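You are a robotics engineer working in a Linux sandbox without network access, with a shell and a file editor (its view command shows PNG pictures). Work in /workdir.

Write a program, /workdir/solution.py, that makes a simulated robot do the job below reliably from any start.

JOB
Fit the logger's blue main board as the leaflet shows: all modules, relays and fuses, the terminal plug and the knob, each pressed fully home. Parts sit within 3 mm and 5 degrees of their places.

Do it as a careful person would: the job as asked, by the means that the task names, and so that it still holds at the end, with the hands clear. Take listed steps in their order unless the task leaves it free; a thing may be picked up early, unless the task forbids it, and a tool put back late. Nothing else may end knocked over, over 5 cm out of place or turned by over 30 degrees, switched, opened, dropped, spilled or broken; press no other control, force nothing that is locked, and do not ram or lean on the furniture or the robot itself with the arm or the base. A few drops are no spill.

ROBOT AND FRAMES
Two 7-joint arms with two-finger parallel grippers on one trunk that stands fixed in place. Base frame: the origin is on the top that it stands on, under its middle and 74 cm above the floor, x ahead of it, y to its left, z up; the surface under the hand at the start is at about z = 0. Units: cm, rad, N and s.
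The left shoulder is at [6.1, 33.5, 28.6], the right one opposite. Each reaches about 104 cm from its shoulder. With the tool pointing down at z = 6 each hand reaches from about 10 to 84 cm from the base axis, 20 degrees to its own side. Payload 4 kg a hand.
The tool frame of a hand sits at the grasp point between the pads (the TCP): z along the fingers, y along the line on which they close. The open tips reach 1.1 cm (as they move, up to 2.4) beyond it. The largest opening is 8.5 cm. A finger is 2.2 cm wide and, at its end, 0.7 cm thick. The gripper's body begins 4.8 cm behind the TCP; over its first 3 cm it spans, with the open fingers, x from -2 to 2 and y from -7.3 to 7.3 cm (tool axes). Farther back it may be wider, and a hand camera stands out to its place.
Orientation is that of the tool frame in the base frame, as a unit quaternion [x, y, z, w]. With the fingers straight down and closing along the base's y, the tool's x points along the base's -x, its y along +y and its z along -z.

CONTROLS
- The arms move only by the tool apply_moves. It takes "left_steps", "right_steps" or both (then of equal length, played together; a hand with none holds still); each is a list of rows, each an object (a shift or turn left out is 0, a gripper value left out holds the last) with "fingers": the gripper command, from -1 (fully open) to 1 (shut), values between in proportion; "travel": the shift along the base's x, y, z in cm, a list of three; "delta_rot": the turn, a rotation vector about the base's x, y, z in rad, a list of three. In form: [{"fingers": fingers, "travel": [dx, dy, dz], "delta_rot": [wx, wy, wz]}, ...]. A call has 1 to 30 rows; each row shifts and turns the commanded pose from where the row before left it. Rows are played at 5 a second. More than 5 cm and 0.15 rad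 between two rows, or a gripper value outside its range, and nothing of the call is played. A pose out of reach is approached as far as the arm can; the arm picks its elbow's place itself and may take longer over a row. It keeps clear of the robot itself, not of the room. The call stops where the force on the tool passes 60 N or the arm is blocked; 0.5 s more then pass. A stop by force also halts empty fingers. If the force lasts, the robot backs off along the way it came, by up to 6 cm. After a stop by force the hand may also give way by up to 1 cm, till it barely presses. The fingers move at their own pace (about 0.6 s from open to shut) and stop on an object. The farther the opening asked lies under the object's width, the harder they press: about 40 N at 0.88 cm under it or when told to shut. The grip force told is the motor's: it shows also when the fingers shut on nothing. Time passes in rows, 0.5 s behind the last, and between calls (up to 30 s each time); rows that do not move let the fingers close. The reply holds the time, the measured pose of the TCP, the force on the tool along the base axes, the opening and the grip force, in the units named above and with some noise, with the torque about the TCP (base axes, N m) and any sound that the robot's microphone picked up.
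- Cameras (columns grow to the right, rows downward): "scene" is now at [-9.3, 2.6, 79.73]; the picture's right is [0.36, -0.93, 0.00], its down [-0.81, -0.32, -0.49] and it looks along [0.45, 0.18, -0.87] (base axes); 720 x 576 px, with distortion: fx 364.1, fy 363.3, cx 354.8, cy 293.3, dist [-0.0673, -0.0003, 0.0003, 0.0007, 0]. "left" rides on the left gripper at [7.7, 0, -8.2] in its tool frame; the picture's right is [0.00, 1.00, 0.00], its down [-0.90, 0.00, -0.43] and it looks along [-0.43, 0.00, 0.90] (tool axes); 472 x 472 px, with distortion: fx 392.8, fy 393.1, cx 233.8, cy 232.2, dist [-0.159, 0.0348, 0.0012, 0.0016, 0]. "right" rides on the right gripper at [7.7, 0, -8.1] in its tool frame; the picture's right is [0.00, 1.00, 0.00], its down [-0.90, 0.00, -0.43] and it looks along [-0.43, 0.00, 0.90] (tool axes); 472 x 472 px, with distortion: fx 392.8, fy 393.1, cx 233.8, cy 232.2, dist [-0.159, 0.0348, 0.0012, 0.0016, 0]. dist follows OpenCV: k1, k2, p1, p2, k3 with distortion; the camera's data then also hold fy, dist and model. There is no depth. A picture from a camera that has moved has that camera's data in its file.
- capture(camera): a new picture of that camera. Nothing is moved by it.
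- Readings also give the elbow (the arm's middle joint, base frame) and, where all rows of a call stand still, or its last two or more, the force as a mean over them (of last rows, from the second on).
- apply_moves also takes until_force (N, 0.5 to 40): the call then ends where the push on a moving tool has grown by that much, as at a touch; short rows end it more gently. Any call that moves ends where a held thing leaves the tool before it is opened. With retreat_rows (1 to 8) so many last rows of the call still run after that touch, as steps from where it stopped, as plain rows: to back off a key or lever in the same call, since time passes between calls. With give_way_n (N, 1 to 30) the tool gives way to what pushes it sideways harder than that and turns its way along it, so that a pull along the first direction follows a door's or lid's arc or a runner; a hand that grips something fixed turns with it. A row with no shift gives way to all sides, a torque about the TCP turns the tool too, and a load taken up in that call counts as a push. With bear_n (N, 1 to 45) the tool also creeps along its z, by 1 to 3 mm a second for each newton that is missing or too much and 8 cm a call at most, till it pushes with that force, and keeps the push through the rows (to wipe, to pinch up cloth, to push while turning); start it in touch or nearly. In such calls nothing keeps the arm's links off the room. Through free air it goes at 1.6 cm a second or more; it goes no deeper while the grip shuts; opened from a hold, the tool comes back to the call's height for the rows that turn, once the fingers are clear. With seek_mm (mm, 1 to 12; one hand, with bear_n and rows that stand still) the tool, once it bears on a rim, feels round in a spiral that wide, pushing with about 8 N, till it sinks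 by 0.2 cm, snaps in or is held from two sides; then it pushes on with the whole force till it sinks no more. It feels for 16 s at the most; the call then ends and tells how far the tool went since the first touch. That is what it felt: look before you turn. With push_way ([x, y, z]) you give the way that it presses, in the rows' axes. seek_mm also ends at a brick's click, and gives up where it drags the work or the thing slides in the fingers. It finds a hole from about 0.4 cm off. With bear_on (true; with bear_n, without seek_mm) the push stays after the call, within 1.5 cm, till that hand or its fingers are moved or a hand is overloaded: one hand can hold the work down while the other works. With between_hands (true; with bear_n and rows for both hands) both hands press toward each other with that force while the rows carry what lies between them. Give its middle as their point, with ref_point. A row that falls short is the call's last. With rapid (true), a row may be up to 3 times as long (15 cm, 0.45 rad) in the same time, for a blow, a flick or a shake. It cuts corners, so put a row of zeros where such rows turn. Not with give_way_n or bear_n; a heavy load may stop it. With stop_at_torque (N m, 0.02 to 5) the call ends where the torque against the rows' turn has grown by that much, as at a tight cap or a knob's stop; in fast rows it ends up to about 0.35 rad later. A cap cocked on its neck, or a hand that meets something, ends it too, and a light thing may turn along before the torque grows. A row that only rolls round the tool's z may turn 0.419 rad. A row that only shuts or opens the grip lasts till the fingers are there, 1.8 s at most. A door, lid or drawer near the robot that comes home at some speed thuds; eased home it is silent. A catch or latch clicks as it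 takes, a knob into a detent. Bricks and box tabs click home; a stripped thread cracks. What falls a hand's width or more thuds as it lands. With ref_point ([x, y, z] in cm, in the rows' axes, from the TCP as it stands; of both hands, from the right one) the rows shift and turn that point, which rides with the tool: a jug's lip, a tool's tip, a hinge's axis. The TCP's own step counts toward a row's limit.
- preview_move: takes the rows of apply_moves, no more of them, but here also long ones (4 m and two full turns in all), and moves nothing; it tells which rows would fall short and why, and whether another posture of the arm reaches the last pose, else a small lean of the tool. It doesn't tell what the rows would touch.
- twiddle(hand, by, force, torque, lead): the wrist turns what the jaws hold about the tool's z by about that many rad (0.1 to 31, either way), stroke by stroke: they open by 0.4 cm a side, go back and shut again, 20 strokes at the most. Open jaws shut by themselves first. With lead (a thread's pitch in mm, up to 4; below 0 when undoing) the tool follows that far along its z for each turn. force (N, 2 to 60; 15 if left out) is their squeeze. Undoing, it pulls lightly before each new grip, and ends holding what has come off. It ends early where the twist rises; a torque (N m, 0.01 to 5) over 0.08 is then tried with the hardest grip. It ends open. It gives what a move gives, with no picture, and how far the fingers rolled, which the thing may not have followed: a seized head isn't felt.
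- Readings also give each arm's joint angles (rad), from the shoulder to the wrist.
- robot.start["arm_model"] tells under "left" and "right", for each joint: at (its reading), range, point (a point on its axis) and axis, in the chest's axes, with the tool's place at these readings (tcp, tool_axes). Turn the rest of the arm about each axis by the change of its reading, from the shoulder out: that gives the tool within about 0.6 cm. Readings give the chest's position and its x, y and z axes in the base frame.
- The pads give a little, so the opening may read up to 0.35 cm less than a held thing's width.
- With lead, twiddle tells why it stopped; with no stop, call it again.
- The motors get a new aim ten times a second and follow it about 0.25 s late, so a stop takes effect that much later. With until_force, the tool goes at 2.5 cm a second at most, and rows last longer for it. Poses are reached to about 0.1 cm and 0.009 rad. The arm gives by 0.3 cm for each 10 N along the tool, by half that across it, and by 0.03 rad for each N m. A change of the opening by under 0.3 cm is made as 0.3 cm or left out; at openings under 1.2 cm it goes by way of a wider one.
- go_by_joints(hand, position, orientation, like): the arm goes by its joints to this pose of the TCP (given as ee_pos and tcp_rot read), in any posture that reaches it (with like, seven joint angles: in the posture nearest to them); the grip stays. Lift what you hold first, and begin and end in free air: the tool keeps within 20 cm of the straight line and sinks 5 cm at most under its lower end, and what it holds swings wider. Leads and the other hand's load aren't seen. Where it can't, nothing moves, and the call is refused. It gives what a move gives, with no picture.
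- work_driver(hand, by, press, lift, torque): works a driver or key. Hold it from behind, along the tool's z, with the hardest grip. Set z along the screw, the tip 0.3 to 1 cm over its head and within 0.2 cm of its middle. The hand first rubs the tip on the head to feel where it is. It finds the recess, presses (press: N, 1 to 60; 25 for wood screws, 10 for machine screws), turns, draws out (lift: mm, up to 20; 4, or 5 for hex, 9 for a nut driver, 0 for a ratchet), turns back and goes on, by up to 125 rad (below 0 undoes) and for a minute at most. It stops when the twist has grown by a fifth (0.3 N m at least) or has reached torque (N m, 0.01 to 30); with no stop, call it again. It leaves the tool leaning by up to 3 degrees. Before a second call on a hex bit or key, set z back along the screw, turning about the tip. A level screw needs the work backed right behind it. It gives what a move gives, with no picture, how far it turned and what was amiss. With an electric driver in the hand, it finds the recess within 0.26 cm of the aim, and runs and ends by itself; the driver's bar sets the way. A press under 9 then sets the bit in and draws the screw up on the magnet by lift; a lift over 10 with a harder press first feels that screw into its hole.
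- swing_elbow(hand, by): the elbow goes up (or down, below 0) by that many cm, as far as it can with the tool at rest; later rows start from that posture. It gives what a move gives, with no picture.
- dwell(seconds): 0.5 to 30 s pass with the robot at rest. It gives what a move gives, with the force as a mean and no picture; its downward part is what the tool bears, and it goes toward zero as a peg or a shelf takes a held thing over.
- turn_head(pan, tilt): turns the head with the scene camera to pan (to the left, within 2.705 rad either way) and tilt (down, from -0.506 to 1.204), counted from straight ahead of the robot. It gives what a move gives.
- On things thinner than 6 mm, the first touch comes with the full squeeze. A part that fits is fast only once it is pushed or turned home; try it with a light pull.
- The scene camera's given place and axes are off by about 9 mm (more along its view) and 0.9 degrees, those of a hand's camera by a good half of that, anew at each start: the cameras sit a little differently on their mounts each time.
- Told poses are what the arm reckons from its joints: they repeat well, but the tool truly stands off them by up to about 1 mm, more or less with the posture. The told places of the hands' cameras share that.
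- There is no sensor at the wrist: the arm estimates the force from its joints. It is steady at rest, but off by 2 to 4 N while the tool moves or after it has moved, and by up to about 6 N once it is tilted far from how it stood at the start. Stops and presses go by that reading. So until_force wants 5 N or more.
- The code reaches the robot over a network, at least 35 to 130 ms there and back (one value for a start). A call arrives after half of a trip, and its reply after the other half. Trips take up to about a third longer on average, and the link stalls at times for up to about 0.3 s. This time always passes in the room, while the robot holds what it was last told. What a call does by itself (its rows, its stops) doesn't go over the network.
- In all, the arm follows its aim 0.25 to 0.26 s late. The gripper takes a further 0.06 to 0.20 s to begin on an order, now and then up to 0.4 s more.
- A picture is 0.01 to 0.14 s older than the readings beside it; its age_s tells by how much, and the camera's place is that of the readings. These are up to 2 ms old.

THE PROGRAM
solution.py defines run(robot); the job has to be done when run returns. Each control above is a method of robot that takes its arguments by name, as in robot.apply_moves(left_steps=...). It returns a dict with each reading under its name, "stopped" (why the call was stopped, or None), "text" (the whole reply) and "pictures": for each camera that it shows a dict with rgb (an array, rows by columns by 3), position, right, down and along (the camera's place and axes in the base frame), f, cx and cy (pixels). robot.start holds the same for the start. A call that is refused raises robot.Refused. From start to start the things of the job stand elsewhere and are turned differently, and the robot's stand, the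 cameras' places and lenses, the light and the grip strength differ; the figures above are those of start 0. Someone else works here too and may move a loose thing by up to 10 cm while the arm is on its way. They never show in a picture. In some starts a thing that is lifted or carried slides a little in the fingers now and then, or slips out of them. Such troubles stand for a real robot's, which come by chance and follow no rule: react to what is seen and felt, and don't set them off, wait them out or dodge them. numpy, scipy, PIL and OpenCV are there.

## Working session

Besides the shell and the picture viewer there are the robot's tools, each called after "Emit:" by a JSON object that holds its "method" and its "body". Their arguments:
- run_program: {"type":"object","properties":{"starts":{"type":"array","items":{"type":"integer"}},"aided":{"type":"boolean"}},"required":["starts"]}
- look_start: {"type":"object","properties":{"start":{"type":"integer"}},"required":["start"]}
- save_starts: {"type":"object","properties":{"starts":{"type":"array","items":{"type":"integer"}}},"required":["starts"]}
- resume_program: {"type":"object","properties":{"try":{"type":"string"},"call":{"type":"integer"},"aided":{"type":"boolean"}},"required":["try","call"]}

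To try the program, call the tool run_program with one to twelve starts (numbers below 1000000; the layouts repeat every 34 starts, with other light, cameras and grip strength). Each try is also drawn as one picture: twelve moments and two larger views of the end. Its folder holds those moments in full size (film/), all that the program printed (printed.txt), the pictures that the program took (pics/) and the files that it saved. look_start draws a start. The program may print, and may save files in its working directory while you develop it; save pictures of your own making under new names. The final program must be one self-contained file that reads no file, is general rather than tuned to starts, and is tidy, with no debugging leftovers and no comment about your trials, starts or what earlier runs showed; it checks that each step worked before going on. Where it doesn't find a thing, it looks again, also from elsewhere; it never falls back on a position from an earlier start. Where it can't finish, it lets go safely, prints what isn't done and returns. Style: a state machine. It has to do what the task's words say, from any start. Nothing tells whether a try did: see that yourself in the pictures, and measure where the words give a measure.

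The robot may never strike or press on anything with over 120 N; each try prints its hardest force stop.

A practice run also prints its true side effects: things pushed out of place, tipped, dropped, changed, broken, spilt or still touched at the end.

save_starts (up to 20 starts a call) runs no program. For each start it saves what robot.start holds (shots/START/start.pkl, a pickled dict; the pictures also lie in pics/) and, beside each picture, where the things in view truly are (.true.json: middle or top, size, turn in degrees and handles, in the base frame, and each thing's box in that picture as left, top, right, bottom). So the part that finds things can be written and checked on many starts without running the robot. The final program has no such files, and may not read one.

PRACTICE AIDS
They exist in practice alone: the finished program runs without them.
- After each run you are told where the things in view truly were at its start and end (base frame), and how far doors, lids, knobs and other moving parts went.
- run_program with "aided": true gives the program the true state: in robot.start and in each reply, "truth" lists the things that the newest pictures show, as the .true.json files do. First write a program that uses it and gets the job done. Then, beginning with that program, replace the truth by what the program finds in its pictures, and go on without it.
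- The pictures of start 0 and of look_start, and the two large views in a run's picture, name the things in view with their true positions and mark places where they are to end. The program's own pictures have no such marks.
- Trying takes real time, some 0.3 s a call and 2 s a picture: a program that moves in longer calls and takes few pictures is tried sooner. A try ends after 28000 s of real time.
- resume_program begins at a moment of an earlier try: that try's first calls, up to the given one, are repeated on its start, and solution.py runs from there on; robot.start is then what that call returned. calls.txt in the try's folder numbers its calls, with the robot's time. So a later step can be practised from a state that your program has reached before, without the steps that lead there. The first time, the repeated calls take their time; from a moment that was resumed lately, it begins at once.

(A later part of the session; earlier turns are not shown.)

```bash
cd /workdir; cat src/50_world.py src/55_plan.py
```

```text
# ---------------------------------------------------------------------------- what is where

TABLE_TOP = Boxes.of([(-200, 200, -200, 200, -20, 0)])
STAND_SLOTS = [flat_pose(0, y, 0, 0.56) for y in (-2, 2)]
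SURE, LIKELY = 0.58, 0.4    # scores of sightings
NEAR_BOARD = looseness(np.eye(4), (0.3, 0.3, 0.1), (0.004, 0.004, 0.02))
STILL_THERE = looseness(np.eye(4), (0.2, 0.2, 0.07), (0.001, 0.001, 0.1))
STILL_PROPPED = looseness(np.eye(4), (0.15, 0.15, 0.15), (0.01, 0.01, 0.03))
ON_STAND = looseness(np.eye(4), (0.3, 0.3, 0.03), (0.001, 0.001, 0.1))


@dataclass(eq=False)
class Station:
    """A pose in which a part rests: on the "table", "propped" up, in the "stand" or in the "board"."""
    place: np.ndarray
    where: str = "table"
    cost: float = 0.0


@dataclass(eq=False)
class Thing:
    """A thing at a place; lead is how sure it is that it doesn't lie the other way round."""
    kind: Kind
    place: np.ndarray
    where: str = "table"
    checked: bool = False
    lead: float = 0.0

    @property
    def middle(self):
        return carry(self.place, self.kind.model.middle)

    @property
    def solid(self):
        return self.kind.model.solid.moved(self.place)

    def overlaps(self, other, depth):
        return self.solid.clearance(np.eye(4)[None], other.solid)[0] < -depth


def resting(kind, place):
    """The nearest pose in which a thing rests on the table, if it is near enough to be that; else None."""
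    up, middle = place[2, :3], carry(place, kind.model.middle)
    side = max((twin[:3, :3] @ side for side in kind.sides for twin in kind.twins), key=lambda side: side @ up)
    laid = kind.model.laid(lifting(place[:3, :3] @ side) @ place[:3, :3], *middle[:2])
    slant, lift = np.arccos(min(side @ up, 1)), middle[2] - carry(laid, kind.model.middle)[2]
    return laid if slant < 0.04 + 0.16 / kind.model.radius and lift < 0.45 else None


class World:
    """The room, the board with the steps that are fitted, the loose things, and where looking may pay."""

    def __init__(self):
        self.table = self.leaflet = self.board = None
        self.walls, self.loose, self.fitted = Boxes(), [], set()
        self.interest = np.zeros(CELLS.shape[:2], np.float32)

    def seat(self, step):
        name, x, y = STEPS[step]
        return self.board @ flat_pose(x, y, 0, KINDS[name].home)

    def assembly(self):
        """The board and what is fitted on it."""
        board = [] if self.board is None else [Thing(BOARD_KIND, self.board)]
        return board + [Thing(KINDS[STEPS[step][0]], self.seat(step)) for step in sorted(self.fitted)]

    def things(self, without=None):
        return self.assembly() + [thing for thing in self.loose if thing is not without]

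    def of_kind(self, kind):
        return [thing for thing in self.loose if thing.kind is kind]

    def wanted(self):
        """The kinds that should lie about, each as many times as it should."""
        return [KINDS["stand"], *(KINDS[name] for step, (name, _, _) in enumerate(STEPS) if step not in self.fitted)]

    def missing(self):
        return [kind for kind in dict.fromkeys(self.wanted()) if len(self.of_kind(kind)) < self.wanted().count(kind)]

    def leaflet_box(self, margin):
        return Boxes() if self.leaflet is None else LEAFLET.moved(self.leaflet).grown(margin)

    def obstacles(self, without=None):
        return Boxes.join([TABLE_TOP, MAST, self.walls, self.leaflet_box(1.0),
                           *(thing.solid for thing in self.things(without))])

    def goals(self, step):
        return [Station(self.seat(step) @ twin, "board") for twin in KINDS[STEPS[step][0]].twins]

    def slots(self, kind):
        """Where a fuse can stand upright."""
        return [Station(stand.place @ slot @ twin, "stand") for stand in self.of_kind(KINDS["stand"])[-1:]
                for slot in STAND_SLOTS for twin in kind.twins if kind in FUSES]

    def seen(self, picture, leaflet=True):
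        """The pixels that show the table top or things on it."""
        hidden = np.zeros(picture.size[::-1], np.uint8)
        paint_boxes(hidden, picture, Boxes.join([picture.blind, self.leaflet_box(0.3) if leaflet else Boxes()]), 1)
        paint_balls(hidden, picture, picture.limbs, 1)
        return (hidden == 0) & self.table.mask(picture, 1.0)

    def evidence(self, picture, without=None):
        return Evidence(picture, self.seen(picture), self.things(without))

    def place_leaflet(self, picture, before=None):
        seen = self.seen(picture.behind(BOARD.hull.grown(0.7).moved(self.board)), leaflet=False)
        self.leaflet = find_leaflet(picture, seen, self.table, self.board, before)

    def place_board(self, picture):
        """Looks for the board all over a picture; returns the sighting if it is there."""
        evidence = Evidence(picture, self.seen(picture, leaflet=False))
        found = [search([evidence], BOARD_KIND, point, ON_TABLE) for point in evidence.seeds(BOARD_KIND, DECK, 2)]
        best = max(found, key=lambda sighting: sighting.merit, default=None)
        if best is None or best.gain < 300:
            return None
        self.board = best.place
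        return best

    def note_spots(self, pictures):
        """Makes what the head camera can't explain worth a look, and in a lesser way what it can't see."""
        views = [self.evidence(picture) for picture in pictures]
        strange = np.max([lookup(view.picture, cv2.erode(view.strange, np.ones((2, 2), np.uint8)), CELLS + 0.7 * EZ)
                          for view in views], axis=0)
        hidden = ~np.any([lookup(view.picture, view.seen, CELLS) for view in views], axis=0)
        near = np.linalg.norm(CELLS - self.board[:3, 3], axis=2) < 52
        free = Boxes.join([MAST, self.leaflet_box(0.5)]).distance(CELLS).min(1).reshape(hidden.shape) > 0
        self.interest = ((strange.clip(0, 1) * (0.1 + near) + 0.02 * hidden * near + 0.001 + 0.002 * near)
                         * free * (self.table.inset(CELLS) > 3)).astype(np.float32)

    def hint(self, point, reach, worth=0.1):
        self.interest += worth * (np.linalg.norm((CELLS - point)[..., :2], axis=2) < reach)

    def best_spot(self, least):
        """The point of the table most worth a look, unless none is worth the least."""
        worth = cv2.GaussianBlur(self.interest, (0, 0), 6) * 226
        return CELLS[np.unravel_index(worth.argmax(), worth.shape)] if worth.max() > least else None

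    def tick_off(self, point, picture=None):
        self.interest[np.linalg.norm(CELLS - point, axis=2) < 9] *= 0.3
        if picture is not None:
            inner = cv2.erode(self.seen(picture).astype(np.uint8), np.ones((41, 41), np.uint8), borderValue=0)
            self.interest[(lookup(picture, inner, CELLS) > 0) & (np.linalg.norm(CELLS - picture.eye, axis=2) < 45)] = 0

    def forget(self, thing):
        if thing in self.loose:
            self.loose.remove(thing)

    def plain(self, picture, point):
        """Whether a picture looks down on a point from near enough to judge what lies there."""
        way = picture.eye - point
        return np.linalg.norm(way) < 48 and unit(way)[2] > 0.55 and picture.shows(point, 8)[0]

    def observe(self, picture, busy=None):
        """Confirms or forgets the loose things in a picture, but for a busy one, and adds new ones."""
        bare = Evidence(picture, self.seen(picture), self.assembly())
        for thing in [thing for thing in self.loose if thing is not busy and self.plain(picture, thing.middle)]:
            if bare.judge(thing.kind, thing.place).in_view > 0.95:
                sighting = examine([bare], thing.kind, thing.place, ON_TABLE)
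                if sighting.quality < 0:
                    self.forget(thing)
                    self.hint(thing.middle, 11)
                elif sighting.score > SURE and not thing.checked:
                    thing.place = sighting.place
        evidence, board = self.evidence(picture), BOARD.hull.moved(self.board)
        found = [search([evidence], kind, point, ON_TABLE) for kind in dict.fromkeys(self.wanted())
                 for point in evidence.seeds(kind, 0.8, 3) if self.plain(picture, point) and board.distance(point) > 0]
        for sighting in sorted(found, key=lambda sighting: -sighting.merit):
            thing = Thing(sighting.kind, sighting.place)
            if sighting.score > SURE and not any(thing.overlaps(other, 0.25) for other in self.things()):
                self.loose.append(thing)

    def on_board(self, part):
        return BOARD.hull.moved(self.board).distance(part.middle)[0, 0] < 1.5

    def confirm(self, part, picture):
        """Whether a part is still in its place; the place is then made to suit this picture."""
        if self.on_board(part):
            self.follow_board(picture)
        view = self.evidence(picture, part)
        sighting = examine([view], part.kind, part.place, STILL_THERE if part.where == "table" else STILL_PROPPED)
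        if sighting.fit.support < 0.35 or view.judge(part.kind, sighting.place).quality < 0:
            return False
        part.place = sighting.place
        return True

    def settle(self, part, step, pictures):
        """Tells what a measured part rests on."""
        part.checked, part.where, laid = True, "propped", resting(part.kind, part.place)
        if laid is not None:
            flat = Thing(part.kind, fit_pose(pictures, part.kind.model, laid, ON_TABLE, (4, 3, 2, 2)).place)
            if not any(flat.overlaps(other, 0.2) for other in self.things(part)):
                part.place, part.where = flat.place, "table"
        for station in self.goals(step) + self.slots(part.kind):
            off = difference(part.place, station.place, station.place[:3, 3])
            if np.hypot(*off[:2]) < 0.3 and off[2] < part.kind.lead - 0.25 and np.linalg.norm(off[3:]) < 0.27:
                part.where = station.where

    def fit_board(self, picture):
        """The board's pose as a close picture shows it, or None."""
        picture = picture.behind(*(thing.solid.grown(0.1) for thing in self.things()[1:]))
        fit = fit_pose([picture], BOARD, self.board, NEAR_BOARD, (7, 4, 3, 2))
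        return fit.place if fit.support > 0.45 and fit.count > 60 else None

    def register(self, picture):
        """Makes a close picture's camera suit the board's place."""
        if (shown := self.fit_board(picture)) is not None:
            picture.pose = self.board @ inverse(shown) @ picture.pose

    def follow_board(self, picture):
        """Makes the board's place, with all on it, suit a close picture; returns its motion, or None."""
        if (shown := self.fit_board(picture)) is None:
            return None
        motion = shown @ inverse(self.board)
        for thing in filter(self.on_board, self.loose):
            thing.place = motion @ thing.place
        self.board = shown
        return motion

    def follow_stand(self, picture):
        """The same for the fuse stand."""
        for stand in self.of_kind(KINDS["stand"])[-1:]:
            fit = fit_pose([picture], stand.kind.model, stand.place, ON_STAND, (7, 4, 3, 2))
            if fit.support > 0.45:
                motion, stand.place = fit.place @ inverse(stand.place), fit.place
                return motion
        return None

    def height_over_seat(self, step, picture, part=None):
        """How far above its home a slanting picture shows a step's part in its socket, or None if it isn't there."""
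        kind, seat = KINDS[STEPS[step][0]], self.seat(step)
        others = [thing for thing in self.things(part) if not np.allclose(thing.place, seat)]
        view = Evidence(picture.behind(BOARD.solid.moved(self.board).grown(-0.1), *(t.solid for t in others[1:])),
                        self.seen(picture), others)
        prior = looseness(seat, (0.02, 0.02, 0.5), (0.03, 0.03, 0.02))
        best = max((examine([view], kind, raised(seat, share * kind.lead), prior, backdrop=None) for share in (0, 0.5, 1)),
                   key=lambda sighting: sighting.fit.support)
        there = best.fit.support > 0.5 and best.fit.count > 25 and best.gain > -0.8 * kind.model.radius ** 2
        return (best.place - seat)[2, 3] if there else None

    def measure(self, part, pictures):
        """Fits a part freely in several pictures; returns the sighting, and its lead over the part's double."""
        kind, views = part.kind, [self.evidence(picture, part) for picture in pictures]
        sighting = examine(views, kind, part.place, ANYWHERE)
        if sighting.score < 0.7:
            points = [min(view.seeds(kind, part.middle[2], 3), key=lambda point: np.linalg.norm(point - part.middle),
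                          default=part.middle) for view in views]
            eyes = np.array([picture.eye for picture in pictures])
            other = search(views, kind, crossing(eyes, unit(points - eyes)), ANYWHERE)
            sighting = max(sighting, other, key=lambda sighting: sighting.merit)
        if kind.double is None:
            return sighting, np.inf
        double = examine(views, kind, sighting.place @ kind.double, ANYWHERE)
        lead = lead_over_double(views, kind, sighting.place, double.place)
        for sign, found in ((1, sighting), (-1, double)):
            lead += sign * part.lead * (np.linalg.norm(difference(found.place, part.place)[3:]) < 0.6)
        return (sighting, lead) if lead > 0 else (double, -lead)
# ---------------------------------------------------------------------------- planning grips and transfers

GAPE = 1.0          # how much wider than a part the fingers open
STANDOFF = 5.5      # the hand comes and goes straight from this far above a part
STEEPEST = 1.15     # the farthest that the tool leans from straight down
HANDLING = 2.0      # the cost of setting a part down on the way
EASY = 3.0          # a move that costs less isn't worth improving
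SOCKETS = ("stand", "board")
CAMERA_LINE = unit(np.array([-7.7, 0, 9.5]))


@dataclass
class Move:
    """One arm takes a part to a station; grip is the tool's pose in the part's frame."""
    hand: str
    grip: np.ndarray
    width: float
    postures: tuple
    end: Station
    cost: float
    key: tuple


@lru_cache(None)
def approaches(kind):
    """Each way to come at a kind: the clasps, and the tool poses with the tips at their middles."""
    clasps, tools = [], []
    for clasp_, angle, side in itertools.product(kind.clasps, np.radians(np.arange(0, 360, 5)), (1, -1)):
        along = level(angle)
        rotation = np.array([np.cross(side * EZ, along), side * EZ, along]).T
        clasps.append(clasp_)
        tools.append(clasp_.frame @ pose(rotation, -along * tip_reach(clasp_.width)))
    return clasps, np.array(tools)


class Planner:
    """Chooses arm, grip and stations for one part; spaces hold everything but that part."""

    def __init__(self, kind, spaces, postures, table, banned=()):
        self.kind, self.spaces, self.now, self.table, self.banned = kind, spaces, postures, table, banned
        self.boxes = next(iter(spaces.values())).boxes
        self.clasps, self.tools = approaches(kind)
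        self.awkward, self.reach = lru_cache(None)(self._awkward), lru_cache(None)(self._reach)

    def _awkward(self, station):
        """The cost of each approach at a station (inf where the hand can't be there)."""
        tools = station.place @ self.tools
        lean, roll = np.arccos(np.clip(-tools[:, 2, 2], -1, 1)), np.abs(tools[:, 2, 1])
        cost = 0.9 * lean ** 2 + 0.4 * lean + 3 * roll + 0.5 * np.array([clasp_.dislike for clasp_ in self.clasps])
        if station.where in SOCKETS:
            cost += 0.8 * lean + 0.5 * np.abs(np.arccos(np.clip(-tools[:, 2, :3] @ CAMERA_LINE, -1, 1)) - 0.7)
        cost[(lean > STEEPEST) | (roll > 0.65)] = np.inf
        open_ = np.nonzero(np.isfinite(cost))[0]
        gaps = self.boxes.near(station.place[:3, 3], 25).clearance(tools[open_], body_boxes(3.0), 1.5) if len(open_) else 0
        cost[open_] += np.where(gaps > -0.4, 0.25 * (1.5 - gaps), np.inf)
        return cost

    def _reach(self, station, index, hand):
        """Postures above a station from which an arm can make an approach, with their strain."""
        tool, space = station.place @ self.tools[index], self.spaces[hand]
        if space.hand_gap(tool, body_boxes(3.0))[0] < -0.4:
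            return np.empty((0, 7)), np.empty(0)
        return space.postures([raised(tool, STANDOFF), tool], hand_boxes(3.0, 0.3))

    def pads(self, index, stations):
        """Slides the pads over a clasp as far as the surroundings allow: the best grip and its cost."""
        clasp_, tool, margin = self.clasps[index], self.tools[index], self.kind.margin
        middle = clasp_.frame[:3, 3]
        around = Boxes.join([self.kind.model.solid.grown(-0.04)]
                            + [self.boxes.moved(inverse(station.place)).near(middle, 7) for station in stations])
        fingers = finger_boxes(clasp_.width + 2 * margin, clasp_.width + GAPE).grown(margin)
        steps = np.linspace(-0.96, 0.96, 25)
        face = carry(clasp_.frame, np.array(list(itertools.product(steps, steps, [0]))) * clasp_.half)
        across, along = ((face - middle) @ tool[:3, :3])[:, [0, 2]].T
        shifts = np.linspace(-1.2, 1.2, 17)

        def grips(depths):
            out = np.tile(tool, (len(shifts), 1, 1))
            out[:, :3, 3] += np.outer(shifts, tool[:3, 0]) + np.outer(depths, tool[:3, 2])
            return out

        clear, blocked = np.full(len(shifts), along.min()), np.full(len(shifts), min(along.max(), 2.6 + along.min()))
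        for _ in range(7):
            depths = (clear + blocked) / 2
            free = around.clearance(grips(depths), fingers, 0.01) > 0
            clear, blocked = np.where(free, depths, clear), np.where(free, blocked, depths)
        covered = (np.abs(across - shifts[:, None]) < 1.1) & (along < clear[:, None])
        area = covered.mean(1) * 4 * clasp_.half[0] * clasp_.half[1]
        centres = covered @ face / np.maximum(covered.sum(1), 1)[:, None]
        off_axis = np.abs((centres * (1, 1, 0)) @ np.cross(EZ, tool[:3, 1]))
        cost = 0.6 / np.sqrt(area + 1e-6) + 0.6 * off_axis + 0.1 * np.abs(shifts)
        best = cost.argmin()
        return (grips(clear)[best], cost[best]) if area[best] > 0.06 else (None, np.inf)

    def passage(self, hand, station, grip, width):
        """The standoff from which the open hand has a straight way to a grip: above it, else behind it; or None."""
        tool, shape = station.place @ grip, hand_boxes(width, 0.3, 0.02, width + GAPE)
        for way in (EZ, tool[:3, 2] / tool[2, 2])[:1 if station.where in SOCKETS else 2]:
            tools = [pose(place=way * height) @ tool for height in (0, 0.4, 1, 2, 3.5, STANDOFF)]
            if self.spaces[hand].hand_gap(tools, shape).min() > 0:
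                return tools[-1]
        return None

    def transfer(self, start, end, limit=np.inf):
        """The cheapest move between two stations that costs less than the limit, or None."""
        best, costs = None, self.awkward(start) + self.awkward(end) + end.cost
        for index in np.argsort(costs)[:90]:
            if costs[index] + 1.2 >= limit or (best and costs[index] > costs.min() + 1.5 + 0.2 * best.cost):
                break
            grip, width = None, self.clasps[index].width
            for hand in self.spaces:
                if (hand, index) in self.banned or not all(len(self.reach(s, index, hand)[0]) for s in (start, end)):
                    continue
                (first, first_strain), (last, last_strain) = (self.reach(s, index, hand) for s in (start, end))
                pairs = (np.abs(first[:, None] - last) @ (0.2, 0.2, 0.2, 0.1, 0.2, 0.25, 0.08) + last_strain
                         + (first_strain + 0.15 * np.abs(first - self.now[hand]).max(1))[:, None])
                if costs[index] + pairs.min() + 0.2 >= limit:
                    continue
                if grip is None:
                    grip, grip_cost = self.pads(index, (start, end))
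                if grip is None:
                    break
                cost = costs[index] + pairs.min() + grip_cost
                if cost < limit and all(self.passage(hand, s, grip, width) is not None for s in (start, end)):
                    a, b = np.unravel_index(pairs.argmin(), pairs.shape)
                    best, limit = Move(hand, grip, width, (first[a], last[b]), end, cost, (hand, index)), cost
        return best

    def cheapest(self, start, ends, limit=np.inf):
        best = None
        for end in ends:
            if not best or best.cost > EASY:
                best = self.transfer(start, end, best.cost if best else limit) or best
        return best

    def free_spots(self, start, goal, count):
        """Roomy points of the table, not far off the way between two points, with their costs."""
        spots = CELLS[::2, ::2][self.table.inset(CELLS[::2, ::2]) > 12]
        room = self.boxes[1:].distance(spots + 0.3 * EZ).min(1) - self.kind.model.radius
        tall = next(iter(self.spaces.values())).large.distance(spots + 5 * EZ).min(1)
        bases = np.array([np.linalg.norm((spots - space.chain.shoulder)[:, :2], axis=1)
                          for space in self.spaces.values()])
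        cost = (0.012 * (np.linalg.norm(spots - start, axis=1) + np.linalg.norm(spots - goal, axis=1))
                + 0.15 * np.maximum(7 - room, 0) + 0.04 * np.maximum(18 - tall, 0)
                + 0.015 * np.maximum(np.abs(bases - 48) - 12, 0).sum(0) + 0.05 * np.maximum(22 - bases.min(0), 0)
                + 0.05 * np.maximum(22 - np.linalg.norm(spots, axis=1), 0))
        cost[(room < 3) | (bases.min(0) < 13) | (np.linalg.norm(spots, axis=1) < 14)] = np.inf
        cost -= cost.min()
        for _ in range(count):
            best = cost.argmin()
            if np.isfinite(cost[best]):
                yield spots[best], cost[best]
                cost = np.where(np.linalg.norm(spots - spots[best], axis=1) < 11, np.inf, cost)

    def on_table(self, spots, ups):
        """Stations on the table, spot by spot."""
        return [[Station(self.kind.model.laid(turn(EZ * yaw) @ lifting(up), *spot[:2]), "table", cost + 1 - up[2])
                 for up in ups for yaw in np.arange(8) * np.pi / 4] for spot, cost in spots]

    def detour(self, start, groups, onward, limit):
        """The first of two moves by way of a station, and the cost of both; groups are tried until one serves."""
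        best = None
        for group in groups:
            firsts = [self.transfer(start, station, limit - HANDLING - 2) for station in group]
            for first in sorted(filter(None, firsts), key=lambda move: move.cost)[:4]:
                rest = onward(first.end, limit - HANDLING - first.cost)
                if first.cost + HANDLING + rest < limit:
                    best, limit = first, first.cost + HANDLING + rest
            if best:
                break
        return best, limit

    def set_aside(self, hand, place, grip, width):
        """A move that lays a held part on the table: on one of its sides if that can be done, else as it hangs."""
        spots = list(self.free_spots(place[:3, 3], place[:3, 3], 6))
        for ups in (self.kind.sides, [place[2, :3]]):
            for group in self.on_table(spots, ups):
                moves = []
                for station in group:
                    tool = station.place @ grip
                    if self.passage(hand, station, grip, width) is not None:
                        q, cost = self.spaces[hand].postures([raised(tool, STANDOFF), tool], hand_boxes(3.0, 0.3))
                        cost += station.cost + 2 * tool[2, 2] + 0.4 * np.abs(q - self.now[hand]).sum(1)
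                        moves += [Move(hand, grip, width, (None, a), station, b, None) for a, b in zip(q, cost)]
                if moves:
                    return min(moves, key=lambda move: move.cost)
        return None

    def plan(self, start, goals, slots=()):
        """The next move toward one of the goals: straight there, or to a station on the way; else None."""
        spots = list(self.free_spots(start.place[:3, 3], goals[0].place[:3, 3], 6))
        upright = [slots] if slots else self.on_table(spots, [up for up in self.kind.sides if up[2] > 0.99])

        def straight(station, limit):
            move = self.cheapest(station, goals, limit)
            return move.cost if move else np.inf

        def within_two(station, limit):
            least = min(straight(station, limit), limit)
            least = self.detour(station, upright[:2], straight, least)[1]
            return least if least < limit else np.inf

        best = self.cheapest(start, goals)
        limit = best.cost if best else np.inf
        for groups, onward in ((upright, straight), (self.on_table(spots, self.kind.sides), within_two)):
            if limit > (2 * HANDLING + 3 if onward is straight else 16):
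                move, limit = self.detour(start, groups[:2] if best else groups, onward, limit)
                best = move or best
        return best
```

```bash
cd /workdir; cat src/60_rig.py src/65_moves.py; cat dev/devrun.py dev/hooks.py dev/replay.py dev/pics.py
```

```text
# ---------------------------------------------------------------------------- the robot

HANDS = ("left", "right")
OTHER = {"left": "right", "right": "left"}
GIVE = 0.033        # how far the arm gives for each newton


class Setback(Exception):
    """A move or a check did not come out as it should."""


class Dropped(Setback):
    """The part has left the fingers."""


class Unreachable(Setback):
    """No arm can get there."""


class Rig:
    """The robot's controls, with its latest readings, the commanded tool poses (aims) and the cameras' mounts."""

    def __init__(self, robot):
        self.robot, self.reply, self.snapped = robot, robot.start, False
        chest = np.array(robot.start["chest position"])
        self.chains = {hand: Chain(robot.start["arm_model"][hand], chest) for hand in HANDS}
        self.mounts = {camera: np.eye(4) for camera in (*HANDS, "scene")}
        self.gains = dict.fromkeys(self.mounts)
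        self.aims = {hand: self.tool(hand) for hand in HANDS}
        self.cameras = {hand: inverse(self.tool(hand)) @ Picture(robot.start["pictures"][hand]).told for hand in HANDS}

    def call(self, control, **arguments):
        try:
            self.reply = getattr(self.robot, control)(**arguments)
        except self.robot.Refused as refusal:
            raise Setback(f"{control} was refused: {refusal}") from None
        self.snapped |= "snap" in str(self.reply.get("heard"))
        stopped = self.reply["stopped"]
        if stopped:
            self.aims = {hand: self.tool(hand) for hand in HANDS}
            if "left the tool" in stopped:
                raise Dropped("it has slipped out of the fingers")
        return stopped

    def posture(self, hand):
        return np.array(self.reply[hand + "_joint angles"])

    def tool(self, hand):
        return pose(Rotation.from_quat(self.reply[hand + "_tcp_rot"]).as_matrix(), self.reply[hand + "_ee_pos"])

    def width(self, hand):
        return float(np.clip(self.reply[hand + "_width"], 0, FULL_OPENING))

    def stands_as(self, hand, q):
        """Whether the joints of an arm are where a posture puts them."""
        places = self.chains[hand].forward([self.posture(hand), q])[0]
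        return np.linalg.norm(places[0] - places[1], axis=1).max() < 4 and np.abs(self.posture(hand) - q)[3:].max() < 0.3

    def picture(self, camera):
        hands = [hand_boxes(self.width(hand), 0.15)[:8] if hand == camera else hand_boxes(self.width(hand), 1.0)
                 for hand in HANDS]
        blind = Boxes.join([MAST.grown(0.3), *(boxes.moved(self.tool(hand)) for hand, boxes in zip(HANDS, hands))])
        limbs = np.vstack([arm_balls(self.chains[hand], self.posture(hand))[:-2] for hand in HANDS]) + (0, 0, 0, 0.4)
        data = self.robot.capture(camera=camera)["pictures"][camera]
        picture = Picture(data, self.mounts[camera], self.gains[camera], blind, limbs)
        self.gains[camera] = picture.gain
        return picture

    def turn_head(self, pan):
        self.call("turn_head", pan=float(pan), tilt=1.1)

    def rows(self, hand, rows, **options):
        return self.call("apply_moves", **{hand + "_steps": rows}, **options)

    def open(self, hand, width):
        """Sets the fingers; a width of 0 shuts them with full force."""
        if width == 0 or abs(width - self.width(hand)) > 0.25:
            self.rows(hand, [{"fingers": float(np.clip(1 - 2 * width / FULL_OPENING, -1, 1))}])

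    def glide(self, hand, target, step=1.5, **options):
        """Moves the tool straight to a pose; tells why it stopped, if it did."""
        start = self.aims[hand]
        way = difference(target, start, start[:3, 3])
        shift, swing = way[:3], way[3:]
        count = int(np.clip(np.ceil(max(np.linalg.norm(shift) / step, np.linalg.norm(swing) / 0.08)), 1, 30))
        stopped = self.rows(hand, [{"travel": (shift / count).tolist(), "delta_rot": (swing / count).tolist()}] * count,
                            **options)
        if not stopped:
            self.aims[hand] = target
        elif "row's line" in stopped:
            done = (self.tool(hand) - start)[:3, 3] @ shift / max(shift @ shift, 1e-6)
            self.aims[hand] = nudge(np.r_[shift * done, swing * np.clip(done, 0, 1)], start[:3, 3]) @ start
        return stopped

    def rise(self, hand, height, step=1.5, **options):
        return self.glide(hand, raised(self.aims[hand], height), step, **options)

    def sink(self, hand, target, force):
        """Glides down to a pose in two legs, the last one slow, unless it meets something; tells how far it is off."""
        way = self.aims[hand][:3, 3] - target[:3, 3]
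        near = pose(place=way * min(1, 1.5 / np.linalg.norm(way))) @ target
        if not self.glide(hand, near, 0.5, until_force=force):
            self.glide(hand, target, 0.3, until_force=force)
        return np.linalg.norm((self.tool(hand) - target)[:3, 3])

    def ease_off(self, hand):
        """Takes the load off a tool that presses down."""
        lag = (self.tool(hand) - self.aims[hand])[2, 3]
        if lag > 0.08:
            self.rise(hand, lag)

    def take_posture(self, hand, q):
        tool = self.chains[hand].tool_pose(q)
        stopped = self.call("go_by_joints", hand=hand, position=tool[:3, 3].tolist(), like=q.tolist(),
                            orientation=Rotation.from_matrix(tool[:3, :3]).as_quat().tolist())
        if stopped:
            raise Setback(stopped)
        self.aims[hand] = tool
        if not self.stands_as(hand, q):
            raise Setback("the arm took another posture than planned")
# ---------------------------------------------------------------------------- moving and looking

CARRYING_FLOOR, EMPTY_FLOOR, UNSEEN_FLOOR = 5.0, 9.0, 30.0


@dataclass
class Hold:
    """A part in a hand. Offset is its pose in the tool frame; it is known to lie within a spread of the anchor."""
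    hand: str
    part: Thing
    width: float
    offset: np.ndarray
    anchor: np.ndarray
    spread: float = 0.15


def pinched(offset, grip):
    """A part's pose in the tool frame once the pads have centred it and turned it flat between them."""
    planned = inverse(grip)
    step = difference(offset, planned, planned[:3, 3])
    return nudge(step * (1, 0, 1, 0, 1, 0), planned[:3, 3]) @ planned


def view_poses(point, distance, slants):
    """Camera poses that look at a point from these angles off the vertical, from all sides and with all rolls."""
    eighths = np.arange(8) * np.pi / 4
    ways = [level(side) * np.sin(slant) + EZ * np.cos(slant) for slant in slants
            for side in (np.arange(12) * np.pi / 6 if slant else [0])]
    return np.array([pose(lifting(way).T @ turn(EZ * roll) @ turn(EX * np.pi), point + distance * way)
                     for way in ways for roll in eighths])


def sameness(pictures, point):
    """The cost of camera poses that would show a point from the same side as earlier pictures do."""
    sides = np.reshape([unit(picture.eye - point) for picture in pictures], (-1, 3))
    return lambda cameras: 8 * np.maximum(unit(cameras[:, :3, 3] - point) @ sides.T - 0.6, 0).sum(1)


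class Mover:
    """Moves the arms through what is known of the world; one works while the other is parked."""

    def __init__(self, rig, world):
        self.rig, self.world, self.rests, self.hold = rig, world, {}, None

    def choose_rests(self):
        for hand in HANDS:
            rest = parked(Space(self.rig.chains[hand], self.world.obstacles(), np.empty((0, 4))))
            self.rests[hand] = self.rig.posture(hand) if rest is None else rest

    def space(self, hand, without=None, other_posture=None):
        other = OTHER[hand]
        balls = arm_balls(self.rig.chains[other], self.rests[other] if other_posture is None else other_posture)
        return Space(self.rig.chains[hand], self.world.obstacles(without), balls)

    def planner(self, kind, without=None, banned=()):
        return Planner(kind, {hand: self.space(hand, without) for hand in HANDS},
                       {hand: self.rig.posture(hand) for hand in HANDS}, self.world.table, banned)

    def holds(self, hand):
        return self.hold is not None and self.hold.hand == hand

    def held_place(self):
        return self.rig.tool(self.hold.hand) @ self.hold.offset

    def check_hold(self):
        if self.rig.width(self.hold.hand) < 0.4 * self.hold.width:
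            raise Dropped("the fingers are empty")

    def shape(self, hand, margin, width=None):
        load = [self.hold.part.kind.model.solid.moved(self.hold.offset)] if self.holds(hand) else []
        return Boxes.join([hand_boxes(width or self.rig.width(hand), margin), *load])

    def is_parked(self, hand):
        return self.rig.stands_as(hand, self.rests[hand])

    def route(self, hand, goal, floor=EMPTY_FLOOR):
        """Waypoints to a posture, kept low if the hand holds a part; or None."""
        space = self.space(hand, other_posture=self.rig.posture(OTHER[hand]))
        bands = [(CARRYING_FLOOR, 13), (CARRYING_FLOOR, np.inf)] if self.holds(hand) else [(floor, np.inf)]
        for band in bands:
            waypoints = Router(space, self.shape(hand, 0.2), self.rig.posture(hand), goal, *band).route()
            if waypoints:
                return waypoints
        return None

    def follow(self, hand, waypoints):
        for waypoint in waypoints:
            for q in between(self.rig.posture(hand), waypoint, 1.0)[1:]:
                self.rig.take_posture(hand, q)
                if self.holds(hand):
                    self.check_hold()

    def park(self, *hands, floor=EMPTY_FLOOR):
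        for hand in (*hands, *hands):
            if not self.is_parked(hand):
                self.follow(hand, self.route(hand, self.rests[hand], floor) or [])
        if not all(self.is_parked(hand) for hand in hands):
            raise Setback("no route to park an arm")

    def travel(self, hand, goal):
        self.park(OTHER[hand])
        waypoints = self.route(hand, goal)
        if waypoints is None:
            raise Setback("no route for the arm")
        self.follow(hand, waypoints)

    def reach(self, options, width, without=None, margin=1.5, onward=0.0):
        """Goes to the cheapest of several (cost, hand, tool pose) with room for an opening and to sink onward."""
        spaces, found = {hand: self.space(hand, without) for hand in HANDS}, []
        for cost, hand, tool in sorted(options, key=lambda option: option[0]):
            if len(found) >= 40 or (len(found) >= 4 and cost > min(found)[0] - 0.5):
                break
            tools, shape = [tool, raised(tool, -onward)][:1 + (onward > 0)], self.shape(hand, margin, max(width, self.rig.width(hand)))
            if spaces[hand].hand_gap(tools, shape).min() > 0:
                q, strain = spaces[hand].postures(tools, shape)
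                strain += 0.35 * np.abs(q - self.rig.posture(hand)).max(1) + 0.6 * (not self.is_parked(OTHER[hand]))
                found += [(cost + strain.min(), hand, q[strain.argmin()].tolist())] if len(q) else []
        for _, hand, q in sorted(found)[:3]:
            self.park(OTHER[hand])
            waypoints = self.route(hand, np.array(q))
            if waypoints:
                self.follow(hand, waypoints)
                self.rig.open(hand, width)
                return hand
        raise Unreachable("no posture for the hand")

    def look(self, point, distance, slants, rate=None, hands=HANDS, without=None):
        """A hand's picture of a point with a free line of sight; rate gives the cost of each camera pose."""
        cameras = np.vstack([view_poses(point, distance * farther, slants) for farther in (1.0, 1.35)])
        costs = np.repeat((0.0, 1.5), len(cameras) // 2) + (rate(cameras) if rate else 0)
        around = self.world.obstacles(without)
        around = around[around.distance(point)[0] > 0.3]
        costs += 6 * (around.entry(point, cameras[:, :3, 3] - point).min(1) < 1)
        options = []
        for hand in hands:
            tools = cameras @ inverse(self.rig.cameras[hand] @ self.rig.mounts[hand])
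            high = hand_boxes(FULL_OPENING, 0).bottoms(tools) > 4.3
            options += [(cost + 1 + tool[2, 2], hand, tool) for cost, tool in zip(costs[high], tools[high])]
        return self.rig.picture(self.reach(options, FULL_OPENING))
"""dev wrapper: logs states, records replies (log.pkl), checkpoints; replay offline with dev/replay.py"""
import sys,os,pickle,time,io,traceback,re,json
sys.path.insert(0,'/workdir/dev')
import lib;lib.load(globals())
np.set_printoptions(precision=2,suppress=True,linewidth=220)
NAMES={'display module':'display','controller module':'controller','red driver module':'driver','purple shunt module':'shunt','orange relay':'relay','red blade fuse':'red fuse','blue blade fuse':'blue fuse','green terminal plug':'plug','silver knob':'knob','fuse stand':'stand','blue main board':'board','logger leaflet':'leaflet'}
KN={id(v):k for k,v in KINDS.items()};KN[id(BOARD_KIND)]='board'
def nm(k): return KN[id(k)]
def pp(P): return '(%.2f %.2f %.2f y%.1f t%.1f)'%(*P[:3,3],np.degrees(heading(P[:3,0])),np.degrees(np.arccos(np.clip(P[2,2],-1,1))))
class Rec:
    """wraps the robot"""
    def __init__(s,r,keep=True):
        s.r=r;s.start=r.start;s.Refused=r.Refused;s.n=0;s.pics=0;s.t=r.start.get('time',0);s.truth={};s.f=open('log.pkl','wb') if keep else None;s.put(('start',{},r.start));s.real=0
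    def put(s,x):
        if s.f: pickle.dump(x,s.f);s.f.flush()
    def __getattr__(s,name):
        def f(**kw):
            s.n+=1;t0=time.time()
            try: o=getattr(s.r,name)(**kw)
            except s.Refused as e: s.put((name,kw,str(e)));raise
            finally: s.real+=time.time()-t0
            o=dict(o);s.put((name,kw,o));s.t=o.get('time',s.t);s.pics=s.n if name=='capture' else s.pics
            if o.get('stopped'): print('     #%d %s STOP %s'%(s.n,name,o['stopped'].replace('the force on the tool changed by as much as was asked','FORCE').replace("; the commanded pose now lies on the row's line, as far along as the tool got",'')[:200]))
            if o.get('heard'): print('     #%d heard %s'%(s.n,o['heard']))
            if name=='capture' and o.get('truth'): s.truth=o['truth']
            return o
        return f
class P(pickle.Pickler):
    def persistent_id(s,o):
        if isinstance(o,Kind): return nm(o)
        if isinstance(o,Rec): return 'robot'
def loadck(b,robot):
    class U(pickle.Unpickler):
        def persistent_load(s,k): return robot if k=='robot' else BOARD_KIND if k=='board' else KINDS[k]
    return U(io.BytesIO(b)).load()
def after(cls,name,fn):
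    old=getattr(cls,name) if cls else globals()[name]
    def new(*a,**k):
        r=old(*a,**k);fn(r,*a,**k);return r
    if cls: setattr(cls,name,new)
    else: globals()[name]=new
J=[None]
def rec(): return J[0].rig.robot
def tru(kind,place):
    c=carry(place,kind.model.middle);T=[t for t in rec().truth if NAMES.get(t['name'])==nm(kind)]
    if not T: return ''
    t=min(T,key=lambda t:np.linalg.norm(t['centre']-c));return ' TRUE d%s y%.0f t%.0f'%(c-t['centre'],t['yaw'],t['tilt'])
exec(open('/workdir/dev/hooks.py').read())
STATES=['survey','calibrate','take_stock','next_step','find','inspect','plan','pick','carry','set_down','insert','press','verify','recover','final_check','finish']
STATES+=[n for n in EXTRA_STATES if hasattr(Job,n)]
CK=[]
def wrap(name):
    old=getattr(Job,name)
    def new(s):
        r=s.rig.robot;J[0]=s
        print('[%s] step %s #%d pic %d t %.0f real %.0f (robot %.0f)'%(name,s.step,r.n,r.pics,r.t,time.time()-T0,r.real),flush=True)
        if r.f:
            tb=s.world.table
            if tb is not None: pics=tb.__dict__.pop('pictures',None)
            b=io.BytesIO();P(b).dump(s)
            if tb is not None and pics: tb.pictures=pics
            pickle.dump((r.n,name,r.pics,b.getvalue()),open('ck.pkl','ab'))
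        try: return old(s)
        except Setback as e: print('  !! SETBACK in %s step %s #%d: %s'%(name,s.step,r.n,str(e)[:200]));SB.append((s.step,name,str(e)[:50]));raise
    new.__name__=name;setattr(Job,name,new)
SB=[]
for n in STATES: wrap(n)
T0=time.time()
job_run=run
def summary(r):
    print('SUMMARY calls %d pics %d t %.0f real %.0f (robot %.0f) fitted %d setbacks %s'%(r.n,r.pics,r.t,time.time()-T0,r.real,len(J[0].world.fitted),SB))
def run(robot):
    global T0;T0=time.time();SB.clear()
    r=Rec(robot)
    try: job_run(r)
    except Exception: traceback.print_exc(file=sys.stdout)
    summary(r)
def checkpoints(folder):
    f=open(folder+'/ck.pkl','rb');out=[]
    while True:
        try: out.append(pickle.load(f))
        except EOFError: return out
def resume(robot,folder,call,state=None,edit=None):
    n,name,pics,b=[c for c in checkpoints(folder) if c[0]==call and state in(None,c[1])][0]
    r=Rec(robot);r.n=n;r.pics=pics;job=loadck(b,r);J[0]=job
    if edit: edit(job)
    job.survey=getattr(job,name) if name!='survey' else job.survey
    try: job.run()
    except Exception: traceback.print_exc(file=sys.stdout)
    summary(r)
EXTRA_STATES=['line_up']
def sg(s): return 'g%.1f q%.2f s%.2f n%d sc%.2f'%(s.gain,s.quality,s.fit.support,s.fit.count,s.score)
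after(World,'place_board',lambda r,w,p:print('   board',r and (pp(r.place),sg(r),tru(BOARD_KIND,r.place))))
after(World,'place_leaflet',lambda r,w,p,b=None:print('   leaflet',w.leaflet is not None and pp(w.leaflet)) if w.leaflet is not b else None)
after(None,'calibrate',lambda r,p,f,b,pr:print('   calib sup %.2f'%f[-1].support,difference(r[0],np.eye(4))*(1,1,1,57,57,57),pp(r[1])))
_obs=World.observe
def observe(w,p,busy=None):
    old=list(w.loose);t=time.time();_obs(w,p,busy)
    for x in w.loose:
        if x not in old: print('   + %s %s%s pic %d'%(nm(x.kind),pp(x.place),tru(x.kind,x.place),rec().pics))
    for x in old:
        if x not in w.loose: print('   - %s %s%s pic %d'%(nm(x.kind),pp(x.place),tru(x.kind,x.place),rec().pics))
World.observe=observe
after(World,'measure',lambda r,w,part,p:print('   measure %s %s %s lead %.2f%s pic %d'%(nm(part.kind),pp(r[0].place),sg(r[0]),r[1],tru(part.kind,r[0].place),rec().pics)))
after(World,'settle',lambda r,w,part,*a:print('   settle',part.where,pp(part.place),tru(part.kind,part.place)))
after(World,'confirm',lambda r,w,part,p:print('   confirm',r,pp(part.place),tru(part.kind,part.place),'pic',rec().pics))
after(World,'follow_board',lambda r,w,p:print('   follow_board',None if r is None else difference(r,np.eye(4),w.board[:3,3])*(1,1,1,57,57,57),'sup %.2f'%LAST[0].support))
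after(World,'follow_stand',lambda r,w,p:print('   follow_stand',r is not None,pp(LAST[0].place),'sup %.2f'%LAST[0].support))
after(World,'height_over_seat',lambda r,w,step,p,*a:print('   height',step,r if r is None else '%.2f'%r,' | '.join('%.2f '%(x.place-w.seat(step))[2,3]+sg(x) for x in EXM[-3:]),'pic',rec().pics))
EXM=[]
after(None,'examine',lambda r,*a,**k:EXM.__setitem__(slice(None),EXM[-2:]+[r]))
after(Job,'touch_rim',lambda r,j:print('   rim'))
LAST=[None]
after(None,'fit_pose',lambda r,*a,**k:LAST.__setitem__(0,r))
after(None,'fit_held',lambda r,p,kind,tool,place,*a:print('   held',difference(inverse(tool)@r.place,inverse(tool)@place,carry(inverse(tool)@place,kind.model.middle))*(1,1,1,57,57,57),'sup %.2f n %d pic %d'%(r.support,r.count,rec().pics)))
def tl(T): return '%d%s'%(np.degrees(np.arccos(np.clip(-T[2,2],-1,1)))+.5,'' if abs(T[2,0])<.05 else 'h' if T[2,0]>0 else 'l')
after(Planner,'plan',lambda m,pl,st,*a:print('   plan',m and '%s w%.2f %s>%s %s %s cost %.1f'%(m.hand,m.width,tl(st.place@m.grip),tl(m.end.place@m.grip),m.end.where,pp(m.end.place),m.cost)))
def rows_log(r,rig,hand,rows,**k):
    j=J[0];s=''
    if j.mover.hold and j.move and j.mover.held_place()[2,3]-j.move.end.place[2,3]<2.2 and np.linalg.norm((j.mover.held_place()-j.move.end.place)[:2,3])<1:
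        e=j.move.end.place;print('     #%d rel'%rec().n,difference(inverse(e)@j.mover.held_place(),np.eye(4))*(1,1,1,57,57,57),'F',rig.reply[hand+'_contact_force'],'w',rig.width(hand),'%.0fN'%k['until_force'] if k else '')
    elif len(rows)==1 and rows[0].get('fingers')==1: print('     #%d shut w %.2f F %s'%(rec().n,rig.width(hand),rig.reply[hand+'_contact_force']))
after(Rig,'rows',rows_log)
"""replay.py RUN CALL [STATE]: runs the Job from a checkpoint on the recorded replies"""
import sys,glob;sys.path.insert(0,'/workdir/dev')
from devrun import *
import devrun
from mont import mont
def folder(n): return glob.glob('/workdir/runs/%03d_*'%int(n))[0]
def readlog(n):
    f=open(folder(n)+'/log.pkl','rb');out=[]
    while True:
        try: out.append(pickle.load(f))
        except EOFError: return out
class Diverged(BaseException): pass
class Fake:
    class Refused(Exception): pass
    def __init__(s,log,n,stop=1e9): s.log=log;s.n=n;s.start=log[0][2];s.stop=stop
    def __getattr__(s,name):
        def f(**kw):
            s.n+=1
            if s.n>=len(s.log) or s.n>s.stop or s.log[s.n][0]!=name: raise Diverged(s.n,name)
            if isinstance(s.log[s.n][2],str): raise s.Refused(s.log[s.n][2])
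            return s.log[s.n][2]
        return f
def job_at(run,call,state=None,stop=1e9,log=None):
    cks=checkpoints(folder(run));n,name,pics,b=[c for c in cks if c[0]<=call and state in(None,c[1])][-1]
    r=Rec(Fake(log or readlog(run),n-cks[0][0],stop-cks[0][0]),False);r.n=n;r.pics=pics;job=loadck(b,r);J[0]=job
    return job,name
PICS=[]
after(Rig,'picture',lambda r,*a:PICS.append(r))
def play(run,call,stop=1e9,state=None,log=None):
    job,name=job_at(run,call,state,stop,log)
    if name!='survey': job.survey=getattr(job,name)
    try: job.run()
    except Diverged as e: print('diverged',e)
    return job
def draw(pic,items=(),S=1,crop=None):
    im=cv2.resize(np.clip(pic.rgb,0,255).astype(np.uint8),None,fx=S,fy=S,interpolation=cv2.INTER_CUBIC)
    for m,P,col in items:
        pts=carry(P,m.points);v=(m.boxes.moved(P).grown(-.003).entry(pic.eye,pts-pic.eye).min(1)>1)&pic.shows(pts)
        for p in pic.project(pts[v]): cv2.circle(im,tuple(np.round(((p+.5)*S-.5)*8).astype(int)),4,col,-1,8,3)
    if crop is not None:
        c=(pic.project(np.asarray(crop[0],float))*S).astype(int);h=int(crop[1]*pic.scale(crop[0])*S);im=np.pad(im,((h,h),(h,h),(0,0)));c=np.clip(c,0,pic.size*S);im=im[c[1]:c[1]+2*h,c[0]:c[0]+2*h]
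    return im
if __name__=='__main__': play(sys.argv[1],int(sys.argv[2]),int(sys.argv[3]) if len(sys.argv)>3 else 1e9)
"""pics.py RUN "range(a,b)" [scale cols]: montage of the pictures of these call numbers"""
import sys,glob,cv2,pickle,os;sys.path.insert(0,'/workdir/dev')
from mont import mont
import numpy as np
d=glob.glob('/workdir/runs/%03d_*'%int(sys.argv[1]))[0];sel=eval(sys.argv[2]);f=open(d+'/log.pkl','rb');n=pickle.load(open(d+'/ck.pkl','rb'))[0];ims=[];lab=[]
while n<=max(sel):
    try: name,kw,o=pickle.load(f)
    except EOFError: break
    if name=='capture' and n in sel: ims.append(np.clip(o['pictures'][kw['camera']]['rgb']*1.15,0,255).astype(np.uint8));lab.append('%d %s'%(n,kw['camera']))
    n+=1
mont(ims,min(len(ims),int(sys.argv[4]) if len(sys.argv)>4 else 4),'/workdir/viz/a.png',float(sys.argv[3]) if len(sys.argv)>3 else .7,lab)
```

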